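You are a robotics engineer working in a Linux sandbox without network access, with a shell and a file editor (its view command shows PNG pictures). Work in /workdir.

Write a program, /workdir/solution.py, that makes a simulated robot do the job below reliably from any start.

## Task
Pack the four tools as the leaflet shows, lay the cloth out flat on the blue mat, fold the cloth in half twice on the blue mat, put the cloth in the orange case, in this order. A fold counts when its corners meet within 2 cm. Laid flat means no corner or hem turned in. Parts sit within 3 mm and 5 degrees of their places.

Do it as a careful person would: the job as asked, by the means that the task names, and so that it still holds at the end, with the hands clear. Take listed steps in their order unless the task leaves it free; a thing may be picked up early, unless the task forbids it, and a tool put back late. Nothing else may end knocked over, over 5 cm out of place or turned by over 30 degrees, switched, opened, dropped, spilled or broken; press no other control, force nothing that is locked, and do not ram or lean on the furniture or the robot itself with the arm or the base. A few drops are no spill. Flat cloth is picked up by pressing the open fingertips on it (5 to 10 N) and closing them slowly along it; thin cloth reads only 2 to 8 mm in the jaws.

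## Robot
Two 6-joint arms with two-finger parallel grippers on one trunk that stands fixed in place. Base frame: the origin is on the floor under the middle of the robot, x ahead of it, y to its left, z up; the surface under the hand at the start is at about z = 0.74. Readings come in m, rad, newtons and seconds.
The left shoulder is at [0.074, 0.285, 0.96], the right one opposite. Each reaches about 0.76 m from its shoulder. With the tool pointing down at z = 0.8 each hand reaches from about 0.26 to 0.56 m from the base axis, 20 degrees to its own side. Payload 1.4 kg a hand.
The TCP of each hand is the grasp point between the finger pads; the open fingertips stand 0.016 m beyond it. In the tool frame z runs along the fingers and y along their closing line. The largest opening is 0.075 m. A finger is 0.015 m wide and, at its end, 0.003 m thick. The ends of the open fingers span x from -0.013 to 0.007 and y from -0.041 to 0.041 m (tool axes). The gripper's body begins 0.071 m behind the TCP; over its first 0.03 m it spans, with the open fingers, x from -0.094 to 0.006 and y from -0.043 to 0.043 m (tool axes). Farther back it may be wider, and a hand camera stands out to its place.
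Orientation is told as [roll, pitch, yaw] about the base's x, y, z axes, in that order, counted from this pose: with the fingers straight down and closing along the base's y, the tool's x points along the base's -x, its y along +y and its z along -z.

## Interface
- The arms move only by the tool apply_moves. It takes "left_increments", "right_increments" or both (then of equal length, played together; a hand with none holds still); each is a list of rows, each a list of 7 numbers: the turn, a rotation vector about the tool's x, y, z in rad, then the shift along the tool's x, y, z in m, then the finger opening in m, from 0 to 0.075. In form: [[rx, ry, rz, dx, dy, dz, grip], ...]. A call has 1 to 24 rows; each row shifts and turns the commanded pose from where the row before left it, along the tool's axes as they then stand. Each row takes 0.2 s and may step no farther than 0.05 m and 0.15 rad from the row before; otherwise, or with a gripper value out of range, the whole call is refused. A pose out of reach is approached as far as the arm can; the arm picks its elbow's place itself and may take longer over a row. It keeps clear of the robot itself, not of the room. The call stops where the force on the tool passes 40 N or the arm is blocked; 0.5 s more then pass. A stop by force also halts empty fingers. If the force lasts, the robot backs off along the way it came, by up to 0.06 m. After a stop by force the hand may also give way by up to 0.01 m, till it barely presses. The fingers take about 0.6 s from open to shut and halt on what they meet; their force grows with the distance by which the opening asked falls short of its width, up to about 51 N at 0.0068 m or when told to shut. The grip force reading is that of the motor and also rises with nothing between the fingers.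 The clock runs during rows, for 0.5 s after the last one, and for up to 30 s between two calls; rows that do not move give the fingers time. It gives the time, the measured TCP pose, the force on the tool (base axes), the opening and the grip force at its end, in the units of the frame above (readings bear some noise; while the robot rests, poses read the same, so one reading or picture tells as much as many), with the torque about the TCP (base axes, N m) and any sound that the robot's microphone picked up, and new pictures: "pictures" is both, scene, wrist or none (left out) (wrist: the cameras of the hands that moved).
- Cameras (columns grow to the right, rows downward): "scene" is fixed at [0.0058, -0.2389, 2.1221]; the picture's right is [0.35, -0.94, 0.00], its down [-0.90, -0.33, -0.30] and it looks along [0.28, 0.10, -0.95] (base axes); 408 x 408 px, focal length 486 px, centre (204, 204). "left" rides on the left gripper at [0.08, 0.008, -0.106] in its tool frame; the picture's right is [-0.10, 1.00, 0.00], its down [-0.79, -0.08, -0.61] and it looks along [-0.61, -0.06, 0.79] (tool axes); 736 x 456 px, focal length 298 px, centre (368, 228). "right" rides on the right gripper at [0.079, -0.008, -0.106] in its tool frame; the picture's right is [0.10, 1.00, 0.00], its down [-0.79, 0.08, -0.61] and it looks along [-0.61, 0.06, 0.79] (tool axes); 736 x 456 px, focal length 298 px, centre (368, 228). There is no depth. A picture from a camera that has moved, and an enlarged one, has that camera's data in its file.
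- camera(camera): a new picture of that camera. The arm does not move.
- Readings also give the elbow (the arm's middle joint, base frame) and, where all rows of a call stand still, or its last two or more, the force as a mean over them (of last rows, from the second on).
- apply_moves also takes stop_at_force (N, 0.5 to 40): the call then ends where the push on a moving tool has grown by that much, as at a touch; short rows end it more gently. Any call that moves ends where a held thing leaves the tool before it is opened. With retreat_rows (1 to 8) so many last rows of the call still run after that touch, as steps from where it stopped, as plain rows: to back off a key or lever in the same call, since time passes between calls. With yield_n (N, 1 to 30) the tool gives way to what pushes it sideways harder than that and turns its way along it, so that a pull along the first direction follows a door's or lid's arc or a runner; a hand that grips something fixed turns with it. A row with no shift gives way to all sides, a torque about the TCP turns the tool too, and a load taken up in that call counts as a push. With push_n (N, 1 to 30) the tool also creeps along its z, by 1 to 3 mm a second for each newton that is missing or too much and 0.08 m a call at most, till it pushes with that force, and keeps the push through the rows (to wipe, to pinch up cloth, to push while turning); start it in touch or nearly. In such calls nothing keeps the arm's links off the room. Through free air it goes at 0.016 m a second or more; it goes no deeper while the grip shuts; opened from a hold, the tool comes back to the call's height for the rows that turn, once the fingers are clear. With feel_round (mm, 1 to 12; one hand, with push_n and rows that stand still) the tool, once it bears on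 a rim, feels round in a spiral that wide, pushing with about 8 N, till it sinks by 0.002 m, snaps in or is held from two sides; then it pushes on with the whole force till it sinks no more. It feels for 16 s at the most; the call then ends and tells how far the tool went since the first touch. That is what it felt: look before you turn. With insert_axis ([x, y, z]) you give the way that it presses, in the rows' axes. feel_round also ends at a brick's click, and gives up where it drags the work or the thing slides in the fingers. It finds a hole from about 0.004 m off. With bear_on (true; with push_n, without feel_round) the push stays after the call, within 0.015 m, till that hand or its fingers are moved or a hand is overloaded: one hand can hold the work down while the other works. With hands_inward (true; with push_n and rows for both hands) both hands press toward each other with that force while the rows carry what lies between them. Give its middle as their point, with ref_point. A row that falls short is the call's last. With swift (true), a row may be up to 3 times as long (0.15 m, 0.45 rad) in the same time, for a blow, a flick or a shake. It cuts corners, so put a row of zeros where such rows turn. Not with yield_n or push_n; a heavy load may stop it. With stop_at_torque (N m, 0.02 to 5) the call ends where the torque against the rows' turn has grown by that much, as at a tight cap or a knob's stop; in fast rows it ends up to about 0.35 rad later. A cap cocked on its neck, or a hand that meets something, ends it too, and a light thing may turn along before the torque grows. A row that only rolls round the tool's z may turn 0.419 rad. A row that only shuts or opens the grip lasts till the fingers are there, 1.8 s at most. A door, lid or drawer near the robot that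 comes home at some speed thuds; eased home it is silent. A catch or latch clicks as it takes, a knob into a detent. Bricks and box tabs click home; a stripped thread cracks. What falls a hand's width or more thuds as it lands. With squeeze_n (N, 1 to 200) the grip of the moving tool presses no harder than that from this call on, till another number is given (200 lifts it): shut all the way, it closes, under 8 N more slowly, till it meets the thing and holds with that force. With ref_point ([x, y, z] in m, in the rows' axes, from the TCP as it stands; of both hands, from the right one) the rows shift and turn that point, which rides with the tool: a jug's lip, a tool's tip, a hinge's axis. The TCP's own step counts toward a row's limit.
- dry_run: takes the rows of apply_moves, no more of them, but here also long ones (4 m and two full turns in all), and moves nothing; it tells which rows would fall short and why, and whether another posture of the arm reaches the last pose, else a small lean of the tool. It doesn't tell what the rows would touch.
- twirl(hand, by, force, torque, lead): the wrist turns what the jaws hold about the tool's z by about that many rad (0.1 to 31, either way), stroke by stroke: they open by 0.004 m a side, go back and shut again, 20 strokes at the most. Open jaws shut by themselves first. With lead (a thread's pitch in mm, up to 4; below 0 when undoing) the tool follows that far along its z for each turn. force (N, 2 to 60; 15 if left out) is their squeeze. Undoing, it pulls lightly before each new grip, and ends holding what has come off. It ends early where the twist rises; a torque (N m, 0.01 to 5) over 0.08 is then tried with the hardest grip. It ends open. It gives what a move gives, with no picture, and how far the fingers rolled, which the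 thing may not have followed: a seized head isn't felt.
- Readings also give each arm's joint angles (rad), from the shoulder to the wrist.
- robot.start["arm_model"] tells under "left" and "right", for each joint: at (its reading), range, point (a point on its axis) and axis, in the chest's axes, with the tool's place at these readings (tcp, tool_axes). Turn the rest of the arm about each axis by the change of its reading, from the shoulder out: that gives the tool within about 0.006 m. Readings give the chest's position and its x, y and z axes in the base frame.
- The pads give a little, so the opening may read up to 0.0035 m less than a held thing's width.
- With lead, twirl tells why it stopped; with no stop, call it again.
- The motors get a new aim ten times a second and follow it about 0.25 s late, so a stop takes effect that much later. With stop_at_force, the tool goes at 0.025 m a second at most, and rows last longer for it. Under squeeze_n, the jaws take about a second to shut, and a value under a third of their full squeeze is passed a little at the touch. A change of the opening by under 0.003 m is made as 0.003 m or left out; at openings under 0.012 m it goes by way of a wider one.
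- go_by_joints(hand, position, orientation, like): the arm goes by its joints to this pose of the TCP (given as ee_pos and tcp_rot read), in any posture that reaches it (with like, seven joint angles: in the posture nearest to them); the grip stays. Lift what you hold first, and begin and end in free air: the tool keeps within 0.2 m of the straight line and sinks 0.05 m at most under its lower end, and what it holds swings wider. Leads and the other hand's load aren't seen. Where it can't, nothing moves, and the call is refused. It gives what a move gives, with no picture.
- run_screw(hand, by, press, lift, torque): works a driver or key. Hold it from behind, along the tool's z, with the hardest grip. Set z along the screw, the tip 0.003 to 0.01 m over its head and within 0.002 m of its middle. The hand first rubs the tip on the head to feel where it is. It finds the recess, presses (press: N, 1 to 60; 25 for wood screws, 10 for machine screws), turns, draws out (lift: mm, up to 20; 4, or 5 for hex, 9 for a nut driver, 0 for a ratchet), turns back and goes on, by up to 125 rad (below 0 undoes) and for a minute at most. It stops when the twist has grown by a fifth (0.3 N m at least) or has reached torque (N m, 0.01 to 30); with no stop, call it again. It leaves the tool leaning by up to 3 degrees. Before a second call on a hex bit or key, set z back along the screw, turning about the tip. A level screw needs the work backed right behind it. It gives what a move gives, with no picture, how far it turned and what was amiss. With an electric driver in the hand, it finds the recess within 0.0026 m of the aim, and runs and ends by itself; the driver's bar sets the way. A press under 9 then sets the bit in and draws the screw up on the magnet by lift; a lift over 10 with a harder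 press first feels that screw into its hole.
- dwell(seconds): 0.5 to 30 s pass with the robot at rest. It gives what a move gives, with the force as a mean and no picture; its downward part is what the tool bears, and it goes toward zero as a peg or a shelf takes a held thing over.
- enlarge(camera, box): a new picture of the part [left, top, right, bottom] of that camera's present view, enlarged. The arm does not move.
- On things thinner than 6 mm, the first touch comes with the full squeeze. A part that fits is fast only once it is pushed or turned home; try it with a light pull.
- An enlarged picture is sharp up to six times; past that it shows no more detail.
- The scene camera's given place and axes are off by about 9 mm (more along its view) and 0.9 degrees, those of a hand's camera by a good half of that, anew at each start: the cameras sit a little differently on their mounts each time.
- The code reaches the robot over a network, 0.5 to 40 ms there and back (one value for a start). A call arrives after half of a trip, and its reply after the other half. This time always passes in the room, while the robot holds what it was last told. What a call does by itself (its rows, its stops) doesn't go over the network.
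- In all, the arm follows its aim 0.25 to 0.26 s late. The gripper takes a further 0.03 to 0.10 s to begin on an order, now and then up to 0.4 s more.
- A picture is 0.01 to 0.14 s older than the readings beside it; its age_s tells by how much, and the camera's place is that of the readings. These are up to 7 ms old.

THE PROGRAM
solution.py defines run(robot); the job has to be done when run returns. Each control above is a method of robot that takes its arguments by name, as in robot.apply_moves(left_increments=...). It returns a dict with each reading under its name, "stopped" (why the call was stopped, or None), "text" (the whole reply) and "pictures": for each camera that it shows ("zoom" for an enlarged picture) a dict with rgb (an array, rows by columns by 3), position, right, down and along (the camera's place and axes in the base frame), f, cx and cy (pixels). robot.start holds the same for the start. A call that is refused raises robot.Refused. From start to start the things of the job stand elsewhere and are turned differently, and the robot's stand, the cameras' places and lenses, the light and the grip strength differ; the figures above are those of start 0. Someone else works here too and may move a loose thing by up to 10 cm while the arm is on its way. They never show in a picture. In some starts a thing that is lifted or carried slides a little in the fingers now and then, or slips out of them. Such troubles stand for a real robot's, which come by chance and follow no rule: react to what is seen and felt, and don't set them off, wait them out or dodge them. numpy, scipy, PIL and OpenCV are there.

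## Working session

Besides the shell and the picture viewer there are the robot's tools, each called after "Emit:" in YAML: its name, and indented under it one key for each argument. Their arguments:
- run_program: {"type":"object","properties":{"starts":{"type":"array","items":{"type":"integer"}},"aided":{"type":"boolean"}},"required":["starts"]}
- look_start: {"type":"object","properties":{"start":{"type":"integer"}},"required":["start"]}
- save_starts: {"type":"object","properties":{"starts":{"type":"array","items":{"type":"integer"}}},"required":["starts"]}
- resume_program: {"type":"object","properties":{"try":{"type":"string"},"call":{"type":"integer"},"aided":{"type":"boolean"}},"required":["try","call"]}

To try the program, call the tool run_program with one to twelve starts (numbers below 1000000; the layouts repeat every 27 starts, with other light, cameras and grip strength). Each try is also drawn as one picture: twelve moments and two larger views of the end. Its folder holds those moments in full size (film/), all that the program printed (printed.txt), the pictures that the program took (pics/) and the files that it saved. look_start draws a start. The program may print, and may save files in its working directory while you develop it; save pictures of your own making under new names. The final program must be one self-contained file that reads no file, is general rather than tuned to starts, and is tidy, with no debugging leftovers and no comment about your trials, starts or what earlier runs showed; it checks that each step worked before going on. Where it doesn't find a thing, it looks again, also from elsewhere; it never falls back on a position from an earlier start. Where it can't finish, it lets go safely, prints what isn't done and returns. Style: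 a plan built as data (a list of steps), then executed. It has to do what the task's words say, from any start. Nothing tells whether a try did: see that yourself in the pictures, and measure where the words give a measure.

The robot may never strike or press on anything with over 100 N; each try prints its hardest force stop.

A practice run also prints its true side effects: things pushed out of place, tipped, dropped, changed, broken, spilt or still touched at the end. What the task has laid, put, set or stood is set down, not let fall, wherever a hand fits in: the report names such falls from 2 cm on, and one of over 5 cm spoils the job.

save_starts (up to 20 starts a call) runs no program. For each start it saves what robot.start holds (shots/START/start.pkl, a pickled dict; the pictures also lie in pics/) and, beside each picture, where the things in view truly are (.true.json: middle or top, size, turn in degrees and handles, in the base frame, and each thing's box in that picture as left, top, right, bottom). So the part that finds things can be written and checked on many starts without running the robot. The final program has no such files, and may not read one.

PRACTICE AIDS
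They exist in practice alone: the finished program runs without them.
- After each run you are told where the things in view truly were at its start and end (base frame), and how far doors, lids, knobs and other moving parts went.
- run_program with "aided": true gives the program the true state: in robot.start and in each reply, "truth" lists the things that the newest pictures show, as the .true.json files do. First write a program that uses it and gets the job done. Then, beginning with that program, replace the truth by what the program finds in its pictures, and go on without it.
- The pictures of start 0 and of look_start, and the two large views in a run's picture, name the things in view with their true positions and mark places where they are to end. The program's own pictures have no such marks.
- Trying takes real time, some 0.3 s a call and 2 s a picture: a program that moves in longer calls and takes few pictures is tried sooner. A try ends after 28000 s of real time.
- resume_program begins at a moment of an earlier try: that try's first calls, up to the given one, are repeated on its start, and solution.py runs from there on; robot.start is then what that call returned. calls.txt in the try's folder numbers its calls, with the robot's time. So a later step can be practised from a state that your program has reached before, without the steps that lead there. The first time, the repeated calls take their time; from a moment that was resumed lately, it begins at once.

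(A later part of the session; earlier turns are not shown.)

```bash
cd /workdir; ls; ls dev dev/src; wc -l dev/src/*.py dev/*.py; cat dev/e13.py
```

```text
dev
pics
runs
shots
solution.py
start0
dev:
an1.py
an2.py
an3.py
build.py
e1.py
e10.py
e11.py
e12.py
e13.py
e2.py
e3.py
e3b.py
e4.py
e4b.py
e5.py
e6.py
e7.py
e8.py
e9.py
kin0.py
lib0.py
lib1.py
m1.png
m2.png
mock.py
mont.py
poses.pkl
q1.py
sol.py
src
t1.py
t2.py
t3.py
t4.py
tools.py
views.py
x0.py

dev/src:
05_dbg.py
10_geometry.py
15_shapes.py
20_vision.py
30_arm.py
40_rig.py
60_sheet.py
70_cloth.py
    65 dev/src/05_dbg.py
   165 dev/src/10_geometry.py
    68 dev/src/15_shapes.py
   205 dev/src/20_vision.py
   146 dev/src/30_arm.py
   281 dev/src/40_rig.py
   107 dev/src/60_sheet.py
   422 dev/src/70_cloth.py
    75 dev/an1.py
    39 dev/an2.py
    34 dev/an3.py
    13 dev/build.py
    18 dev/e1.py
    42 dev/e10.py
    12 dev/e11.py
    20 dev/e12.py
    42 dev/e13.py
    20 dev/e2.py
    21 dev/e3.py
    29 dev/e3b.py
    23 dev/e4.py
    23 dev/e4b.py
    60 dev/e5.py
    76 dev/e6.py
    59 dev/e7.py
    18 dev/e8.py
    40 dev/e9.py
    27 dev/kin0.py
    63 dev/lib0.py
    88 dev/lib1.py
    90 dev/mock.py
     8 dev/mont.py
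    18 dev/q1.py
  1460 dev/sol.py
     9 dev/t1.py
    24 dev/t2.py
    13 dev/t3.py
    12 dev/t4.py
    76 dev/tools.py
    43 dev/views.py
    35 dev/x0.py
  4089 total
def clearance(robot):
    rig=Rig(robot);g=np.random.default_rng(0);out=[]
    def axes(h): return aim(-SIDE[h]*g.choice([g.uniform(-1.3,2.1),1.57,0.0]),g.uniform(-0.4,0.7)*g.integers(2),0,g.uniform(-0.5,0.5)*g.integers(2))
    for k in range(36):
        s=['left','right'][k%2];m=OTHER[s]
        while 1:
            p0=np.array([g.uniform(0.27,0.54),g.uniform(-0.05,0.2)*SIDE[s],g.choice([0.85,0.85,0.95,1.02])]);R0=axes(s)
            if rig.fits(s,p0,R0,skip=(m,),gap=0.02) is not None: break
        park0(rig,m);rig.go(s,p0,R0,0.03,by_joints=True);rig.go(m,np.array([0.38,0.36*SIDE[m],0.95]),aim(),0.03,by_joints=True)
        p0=rig.arms[s].reading[0];n=0
        for _ in range(3000):
            a=SIDE[m]*(np.pi/2+g.uniform(-1.5,1.5)*g.uniform(0,1)**0.5);R=axes(m);dz=g.uniform(-0.03,0.03)*g.integers(2)
            P=[p0+at(along(a)*d,dz) for d in np.linspace(0.32,0.03,24)]
            if min(joint_room(inverse(m,p,R)) for p in P[::4]+P[-1:])<0.05 or min(p[0] for p in P)<0.23: continue
            p,Rr=rig.arms[m].command;rows=[]
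            for x in P: rows.append([*map(float,log_rot(Rr.T@R)),*map(float,Rr.T@(x-p)),0.03]);p,Rr=x,R
            r=robot.dry_run(**{m+'_increments':rows});out.append((s,rig.arms[s].q,P,R,r['text']));n+=1
            if n>=20: break
    _pickle.dump(out,open('dry.pkl','wb'))
def probe(rig,tag,hand,mid,heading,width,force,draw=0.0,tilt=0.0,side=0.0):
    arm=rig.arms[hand];R=aim(heading,tilt);p=at(mid,MAT_Z+0.0075*abs(np.sin(tilt)))-TIP*R[:,2];d=np.array(draw)*np.ones(2)*width/2
    rig.travel(hand,p+0.04*UP,R,width);rig.settle(hand,p+0.012*UP,R,within=0.002,tries=2)
    rig.go(hand,*arm.pressing(p,R,force),step=0.014,rest=1);rig.look(hand,learn=False);e0=arm.pose[0]-p
    for _ in range(3):
        if rig.go(hand,*arm.pressing(p+at(d,0),R,force,side*unit(d)),0.0,rows=8,rest=3): break
    o=arm.opening;e1=arm.pose[0]-p;rig.look(hand,learn=False)
    rig.go(hand,p+at(d,0.035),R,0.0,step=0.02,rest=1);rig.look(hand,learn=False)
    DBG.log('PROBE',tag,o,arm.opening,np.round(e0*1000),np.round(e1*1000));DBG.cloth(tag)
    rig.go(hand,*arm.pressing(p+at(d,0),R,6),0.0,step=0.02);rig.go(hand,*arm.pressing(p,R,6),min(width+0.005,OPEN),rows=5,rest=1);rig.go(hand,p+0.05*UP,R)
def run(robot):
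    if robot.start['time_s']<1: return clearance(robot)
    rig,_=find_state(robot);resync(rig);sheet=watch_mat(rig);f=sheet.frame();DBG.log(np.round(f,3))
    nr,fr,fl,nl=f;P=lambda u,dx:nr+u*(nl-nr)+[dx,0];W=norm(fr-nr)
    rig.park('left')
    probe(rig,'bulldoze open','right',P(0.5,0.016),np.pi/2,0.046,8.5,(1,0),side=3)
    probe(rig,'edge straddle','right',P(0.17,0.002),0,0.045,10)
    probe(rig,'crease','right',P(0.5,W-0.012),0,0.045,9)
    rig.park('right')
    probe(rig,'wide','left',P(0.8,0.03),0,0.075,10)
    probe(rig,'hard','left',P(0.8,W-0.06),0,0.045,20)
    probe(rig,'bulldoze end','left',P(1.0,0.07)-[0,0.016],0,0.046,8.5,(0,-1),side=3)
    watch_mat(rig)
```

```bash
cd /workdir/dev; cat src/10_geometry.py src/15_shapes.py src/30_arm.py
```

```text
"""Pack the service case, spread the cloth, fold it twice and put it in the case."""
import functools
import itertools

import cv2
import numpy as np
from scipy import ndimage, optimize
from scipy.spatial import cKDTree
from scipy.spatial.transform import Rotation

TABLE_Z = 0.740
MAT_Z = 0.742
MAT_HALF = np.array([0.200, 0.205])
OPEN = 0.075
TIP = 0.016
UP = np.array([0.0, 0.0, 1.0])
SIDE = {"left": 1, "right": -1}
OTHER = {"left": "right", "right": "left"}


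class Trouble(Exception):
    """A step did not have the wanted result."""


# ---------------------------------------------------------------- geometry

DOWN = np.diag([-1.0, 1.0, -1.0])


def rot_x(a):
    c, s = np.cos(a), np.sin(a)
    return np.array([[1, 0, 0], [0, c, -s], [0, s, c]])


def rot_y(a):
    c, s = np.cos(a), np.sin(a)
    return np.array([[c, 0, s], [0, 1, 0], [-s, 0, c]])


def rot_z(a):
    c, s = np.cos(a), np.sin(a)
    return np.array([[c, -s, 0], [s, c, 0], [0, 0, 1]])


def exp_rot(v):
    return cv2.Rodrigues(np.array(v, float))[0]


def log_rot(R):
    return Rotation.from_matrix(R).as_rotvec()


def aim(heading=0.0, tilt=0.0, spin=0.0, bank=0.0):
    """Tool axes with the fingers tilted from the vertical toward a heading."""
    return rot_z(heading) @ rot_y(-tilt) @ rot_x(bank) @ rot_z(spin) @ DOWN


def norm(v):
    return np.linalg.norm(v, axis=-1)


def unit(v):
    v = np.asarray(v, float)
    return v / (norm(v)[..., None] + 1e-12)


def at(xy, z):
    """The point or points xy at the height z."""
    xy = np.asarray(xy, float)[..., :2]
    return np.concatenate([xy, np.broadcast_to(np.asarray(z, float)[..., None], xy.shape[:-1] + (1,))], -1)


def bearing(v):
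    return np.arctan2(v[1], v[0])


def along(angle):
    return np.array([np.cos(angle), np.sin(angle)])


def left_of(v):
    return np.stack([-v[..., 1], v[..., 0]], -1)


def wrap(angle, period=2 * np.pi):
    return (angle + period / 2) % period - period / 2


def place(pose, points):
    """Points of a thing that stands at pose = (x, y, yaw), in the base frame."""
    points = np.asarray(points, float)
    n = points.shape[-1]
    return points @ rot_z(pose[2])[:n, :n].T + np.array([pose[0], pose[1], 0.0])[:n]


def rectangle(half):
    return np.array([[-1, -1], [1, -1], [1, 1], [-1, 1]]) * np.asarray(half)


# -------------------------------------------------------------- kinematics

JOINT_LOW = np.array([-2.583, -1.536, 0.035, -1.536, 0.035, -2.059])
JOINT_HIGH = np.array([3.019, 2.059, 3.054, 1.536, 3.107, 2.059])
UPPER_ARM, FOREARM, WRIST = 0.264, np.array([0.245, 0.0, 0.06]), 0.074
WRIST_TO_TCP = np.array([0.044, 0.0, 0.1663])


def shoulder(hand):
    return np.array([0.06, 0.3 * SIDE[hand], 0.96])


def forward(hand, q):
    """TCP position, tool axes, and a point on and the direction of each joint's axis."""
    s = SIDE[hand]
    R = rot_z(-s * q[0])
    points, axes = [shoulder(hand)], [-s * UP]
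    for link, turn in (([0.02, 0, 0], q[1]), ([0, 0, UPPER_ARM], q[2] - np.pi / 2), (FOREARM, q[3] - np.pi / 2)):
        points.append(points[-1] + R @ link)
        axes.append(R[:, 1])
        R = R @ rot_y(turn)
    points += [points[-1] - WRIST * R[:, 2]] * 2
    axes.append(s * R[:, 0])
    R = R @ rot_x(s * (q[4] - np.pi / 2))
    axes.append(s * R[:, 2])
    R = R @ rot_z(s * q[5]) @ DOWN
    return points[-1] + R @ WRIST_TO_TCP, R, np.array(points), np.array(axes)


def inverse(hand, p, R):
    """Elbow-up joint angles for a tool pose, or None if it is too far."""
    s = SIDE[hand]
    w = p - R @ WRIST_TO_TCP - shoulder(hand)
    heading = bearing(w)
    M = rot_z(-heading) @ R @ DOWN
    pitch = np.arctan2(M[0, 2], M[2, 2])
    x = np.hypot(w[0], w[1]) - 0.02 + WRIST * np.sin(pitch)
    z = w[2] + WRIST * np.cos(pitch)
    fore = norm(FOREARM)
    c = (x * x + z * z - UPPER_ARM ** 2 - fore ** 2) / (2 * UPPER_ARM * fore)
    if abs(c) >= 1:
        return None
    bend = np.arccos(c)
    lift = np.arctan2(x, z) - np.arctan2(fore * np.sin(bend), UPPER_ARM + fore * c)
    elbow = bend + np.arctan2(FOREARM[2], FOREARM[0])
    return np.array([-s * heading, lift, elbow, pitch + np.pi - lift - elbow,
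                     np.pi / 2 - s * np.arcsin(np.clip(M[1, 2], -1, 1)), s * np.arctan2(M[1, 0], M[1, 1])])


def joint_room(q):
    """How far a posture is from the nearest joint limit and from the stretched elbow."""
    if q is None:
        return -1.0
    return min((q - JOINT_LOW).min(), (JOINT_HIGH - q).min(), q[2] - 0.40)


def gravity_torque(hand, q):
    p, R, points, axes = forward(hand, q)
    centres = np.array([points[0], points[1:3].mean(0), points[2:4].mean(0), points[4],
                        points[4] + 0.03 * R[:, 2], p + R @ [-0.035, 0, -0.1]])
    weights = -9.81 * np.array([0, 1.2, 1.0, 0.45, 0.4, 0.7])
    total = np.cumsum(weights[::-1])[::-1]
    lever = np.cumsum((centres * weights[:, None])[::-1], 0)[::-1] - points * total[:, None]
    return lever[:, 1] * axes[:, 0] - lever[:, 0] * axes[:, 1]


# ------------------------------------------------------------------ shapes

def box(xs, ys, zs):
    return np.array([[x, y, z] for x in xs for y in ys for z in zs], float)


# Cross-sections of a finger: z, least x, greatest x, thickness.
FINGER = ((0.016, -0.007, 0.008, 0.003), (0.0, -0.013, 0.008, 0.006), (-0.02, -0.030, 0.008, 0.012),
          (-0.036, -0.055, 0.008, 0.019), (-0.048, -0.094, 0.008, 0.024), (-0.064, -0.094, 0.008, 0.028))
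HAND_BODY = [box((-0.094, 0.004), (-0.045, 0.045), (-0.058, -0.075)),
             box((-0.090, 0.000), (-0.043, 0.043), (-0.075, -0.098)),
             box((-0.075, -0.013), (-0.031, 0.031), (-0.098, -0.200))]
HAND_CAMERA = [box((-0.020, 0.080), (-0.012, 0.012), (-0.115, -0.130)),
               box((0.070, 0.104), (-0.022, 0.022), (-0.103, -0.138))]
HAND_BALLS = np.array([[0, 0, 0.002, 0.018], [-0.014, 0, -0.03, 0.03], [-0.044, 0, -0.125, 0.04],
                       [0.03, 0, -0.122, 0.02], [0.087, 0, -0.12, 0.028]]
                      + [[x, y, -0.075, 0.03] for x in (-0.072, -0.045, -0.016) for y in (-0.022, 0.022)])
PLATFORM = box((-0.155, 0.155), (-0.47, 0.47), (0.79, 0.865))
FOREARMS_APART = 0.13
LATTICE = np.array([np.einsum("i,j,k->ijk", [1 - a, a], [1 - b, b], [1 - c, c]).ravel()
                    for a, b, c in box(np.linspace(0, 1, 4), (0, 0.5, 1), (0, 0.5, 1))])


def finger_solids(opening):
    solids = []
    for side in (-1, 1):
        rings = [box((low, high), (side * opening / 2, side * (opening / 2 + thick)), (z,))
                 for z, low, high, thick in FINGER]
        solids += [np.stack(pair, 1).reshape(8, 3) for pair in zip(rings, rings[1:])]
    return solids


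@functools.lru_cache(maxsize=None)
def hand_points(opening_mm):
    return np.vstack([LATTICE @ solid for solid in finger_solids(opening_mm / 1000) + HAND_BODY + HAND_CAMERA])


def link_balls(p, R, joints):
    """Centres and radii of balls that cover an arm from its fingertips to its shoulder."""
    links = np.vstack([np.linspace(a, b, n) for a, b, n in zip(joints[1:4], joints[2:5], (6, 6, 2))])
    return np.vstack([HAND_BALLS[:, :3] @ R.T + p, links]), np.r_[HAND_BALLS[:, 3], [0.055] * 11, [0.045] * 3]


def forearm(hand, q):
    """Points along the forearm and wrist as the robot reckons them; it keeps those of its two arms apart."""
    joints = forward(hand, q)[2]
    return np.vstack([np.linspace(joints[2], joints[3], 8), joints[4]])


class Block:
    """An upright obstacle: a box at pose (x, y, yaw), rounded by radius; its -x face may lean back."""

    def __init__(self, pose, half, top, bottom=TABLE_Z, radius=0.0, lean=0.0):
        self.pose, self.half, self.top, self.bottom = np.array(pose, float), np.array(half, float), top, bottom
        self.radius, self.lean = radius, lean

    def distance(self, points):
        local = (points[..., :2] - self.pose[:2]) @ rot_z(self.pose[2])[:2, :2]
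        z = points[..., 2]
        beyond = np.abs(local) - self.half
        if self.lean:
            face = (-self.half[0] - local[..., 0]) * np.cos(self.lean) + (z - self.bottom) * np.sin(self.lean)
            beyond[..., 0] = np.maximum(beyond[..., 0], face)
        flat = norm(np.maximum(beyond, 0)) + np.minimum(beyond.max(-1), 0) - self.radius
        rise = np.maximum(z - self.top, self.bottom - z)
        return np.hypot(np.maximum(flat, 0), np.maximum(rise, 0)) + np.minimum(np.maximum(flat, rise), 0)


# ------------------------------------------------------------- calibration

OFFSET, SAG, BASE_SHIFT, BASE_TURN, MOUNT_SHIFT, MOUNT_TURN = (
    slice(0, 6), slice(6, 12), slice(12, 15), slice(15, 18), slice(18, 21), slice(21, 24))
MODEL_MEAN = np.r_[np.zeros(6), np.radians([0, 0.05, 0.1, 0.22, 0.3, 0]), 0, 0, 0, 0, -0.017, 0, np.zeros(6)]
MODEL_SPREAD = np.r_[np.radians([1, 1, 1, 2.5, 2.5, 3]), np.radians([0.01, 0.05, 0.15, 0.2, 0.4, 0.05]),
                     0.025, 0.025, 0.008, 0.006, 0.006, 0.04, [0.006] * 3, [0.008] * 3]
VIEW_SPREAD = np.diag(np.r_[[0.0006] * 3, [0.002] * 3] ** 2)
STIFFNESS = np.array([80, 80, 80, 12, 12, 12.0])
PLAY_BY_TRAVEL = np.radians([-0.12, 0, 0, 0, -0.04, -0.05])
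PLAY_BY_WEIGHT = np.radians([0, 0, 0, 0.12, 0.09, 0.1])


class Arm:
    """One arm: its readings, its command, and a model of where its hand and camera truly are."""

    def __init__(self, hand, start):
        self.hand = hand
        self.model = MODEL_MEAN.copy()
        self.spread = np.diag(MODEL_SPREAD ** 2)
        self.sightings = []
        self.tip_sights = None
        self.travel = np.zeros(6)
        self.q = None
        self.read(start)
        self.command = self.reading
        self.grip = min(self.opening, OPEN)
        camera = View(start["pictures"][hand])
        self.gain = camera.gain
        p, R = self.reading
        self.mount = R.T @ (camera.p - p), R.T @ camera.R

    def read(self, reply):
        hand = self.hand
        self.reading = (np.array(reply[hand + "_ee_pos"], float),
                        Rotation.from_euler("xyz", reply[hand + "_tcp_rot"]).as_matrix() @ DOWN)
        q = inverse(hand, *self.reading)
        if joint_room(q) < -0.05:
            q = np.delete(reply[hand + "_joint angles"], 2)
        if self.q is not None:
            self.travel = np.clip(self.travel + (q - self.q) / 0.003, -1, 1)
        self.q = q
        self.opening = reply[hand + "_opening"]
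        self.force = np.array(reply.get(hand + "_mean force", reply[hand + "_contact_force"]), float)

    def slack(self, q, travel):
        torque = gravity_torque(self.hand, q)
        return (self.model[OFFSET] + self.model[SAG] * torque + PLAY_BY_TRAVEL * travel
                + PLAY_BY_WEIGHT * np.tanh(torque / 0.05))

    def true_pose(self, q, travel=0):
        p, R, points, axes = forward(self.hand, q + self.slack(q, travel))
        turn, base = exp_rot(self.model[BASE_TURN]), shoulder(self.hand)
        shift = base + self.model[BASE_SHIFT] - turn @ base
        return turn @ p + shift, turn @ R, points @ turn.T + shift, axes @ turn.T

    @property
    def pose(self):
        return self.true_pose(self.q, self.travel)[:2]

    def joints_for(self, p, R):
        """The joint readings at which the hand truly has this pose, or None."""
        turn, base = exp_rot(self.model[BASE_TURN]), shoulder(self.hand)
        q = inverse(self.hand, base + turn.T @ (p - base - self.model[BASE_SHIFT]), turn.T @ R)
        return None if q is None else q - self.slack(q - self.model[OFFSET], 0)

    def pressing(self, p, R, newtons, sideways=(0.0, 0.0)):
        """The pose to aim at so that the soft arm, held up at (p, R), presses with its fingertips."""
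        q = self.joints_for(p, R)
        _, _, points, axes = self.true_pose(q)
        torque = np.cross(axes, p + TIP * R[:, 2] - points) @ at(sideways, -newtons)
        return self.true_pose(q + torque / STIFFNESS)[:2]

    def can_press(self, tip, R):
        p = tip - TIP * R[:, 2]
        return (joint_room(self.joints_for(p, R)) > 0.04
                and joint_room(self.joints_for(*self.pressing(p, R, 11.0))) > 0.02)

    def leaned(self, tip, R, slack=0.04):
        """The reachable pose with the fingertips at a point that leans and rolls least from the axes R."""
        side = at(left_of(unit((tip - shoulder(self.hand))[:2])), 0.0)
        roll_limit = JOINT_HIGH[5] - slack - 0.02
        for lean in np.arange(0, 1.6, 0.03):
            axes = exp_rot(-lean * side) @ R
            for _ in range(4):
                q = self.joints_for(tip - TIP * axes[:, 2], axes)
                if joint_room(q) > slack:
                    return tip - TIP * axes[:, 2], axes
                if q is None or abs(q[5]) < roll_limit:
                    break
                axes = axes @ rot_z(SIDE[self.hand] * (q[5] - np.sign(q[5]) * roll_limit))
        raise Trouble("a place is out of the %s arm's reach" % self.hand)

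    @property
    def holds_cloth(self):
        return self.grip == 0 and self.opening > 0.0006

    @property
    def tip(self):
        p, R = self.pose
        return p + TIP * R[:, 2]

    def balls(self, q=None):
        return link_balls(*self.true_pose(self.q if q is None else q)[:3])

    def solids(self, with_camera):
        p, R = self.pose
        return [s @ R.T + p for s in finger_solids(self.opening) + HAND_BODY + HAND_CAMERA * with_camera]

    def lens(self):
        """The camera's place and axes in the tool frame."""
        return self.mount[0] + self.model[MOUNT_SHIFT], exp_rot(self.model[MOUNT_TURN]) @ self.mount[1]

    def camera(self, q, travel):
        """The camera's true pose and the slopes of that pose by the model's values."""
        p, R, points, axes = self.true_pose(q, travel)
        lens_p, lens_R = self.lens()
        eye = p + R @ lens_p
        slopes = np.zeros((6, len(self.model)))
        slopes[:, OFFSET] = np.hstack([np.cross(axes, eye - points), axes]).T
        slopes[:, SAG] = slopes[:, OFFSET] * gravity_torque(self.hand, q)
        slopes[:3, BASE_SHIFT] = np.eye(3)
        slopes[:, BASE_TURN] = np.hstack([np.cross(np.eye(3), eye - points[0]), np.eye(3)]).T
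        slopes[:3, MOUNT_SHIFT] = slopes[3:, MOUNT_TURN] = R
        return eye, R @ lens_R, slopes

    def learn(self, view, evidence):
        """Take in a view that was registered on the mat."""
        information, gradient = evidence
        soften = np.linalg.inv(np.eye(6) + information @ VIEW_SPREAD)
        self.sightings.append((self.q, self.travel, view.p, view.R, soften @ information, soften @ gradient))
        self.refit()

    def refit(self):
        for _ in range(3):
            normal = np.diag(MODEL_SPREAD ** -2.0)
            pull = normal @ (self.model - MODEL_MEAN)
            for q, travel, seen_p, seen_R, information, gradient in self.sightings:
                p, R, slopes = self.camera(q, travel)
                gap = np.r_[p - seen_p, log_rot(R @ seen_R.T)]
                normal += slopes.T @ information @ slopes
                pull += slopes.T @ (information @ gap + gradient)
            self.spread = np.linalg.inv(normal)
            self.model = self.model - self.spread @ pull
```

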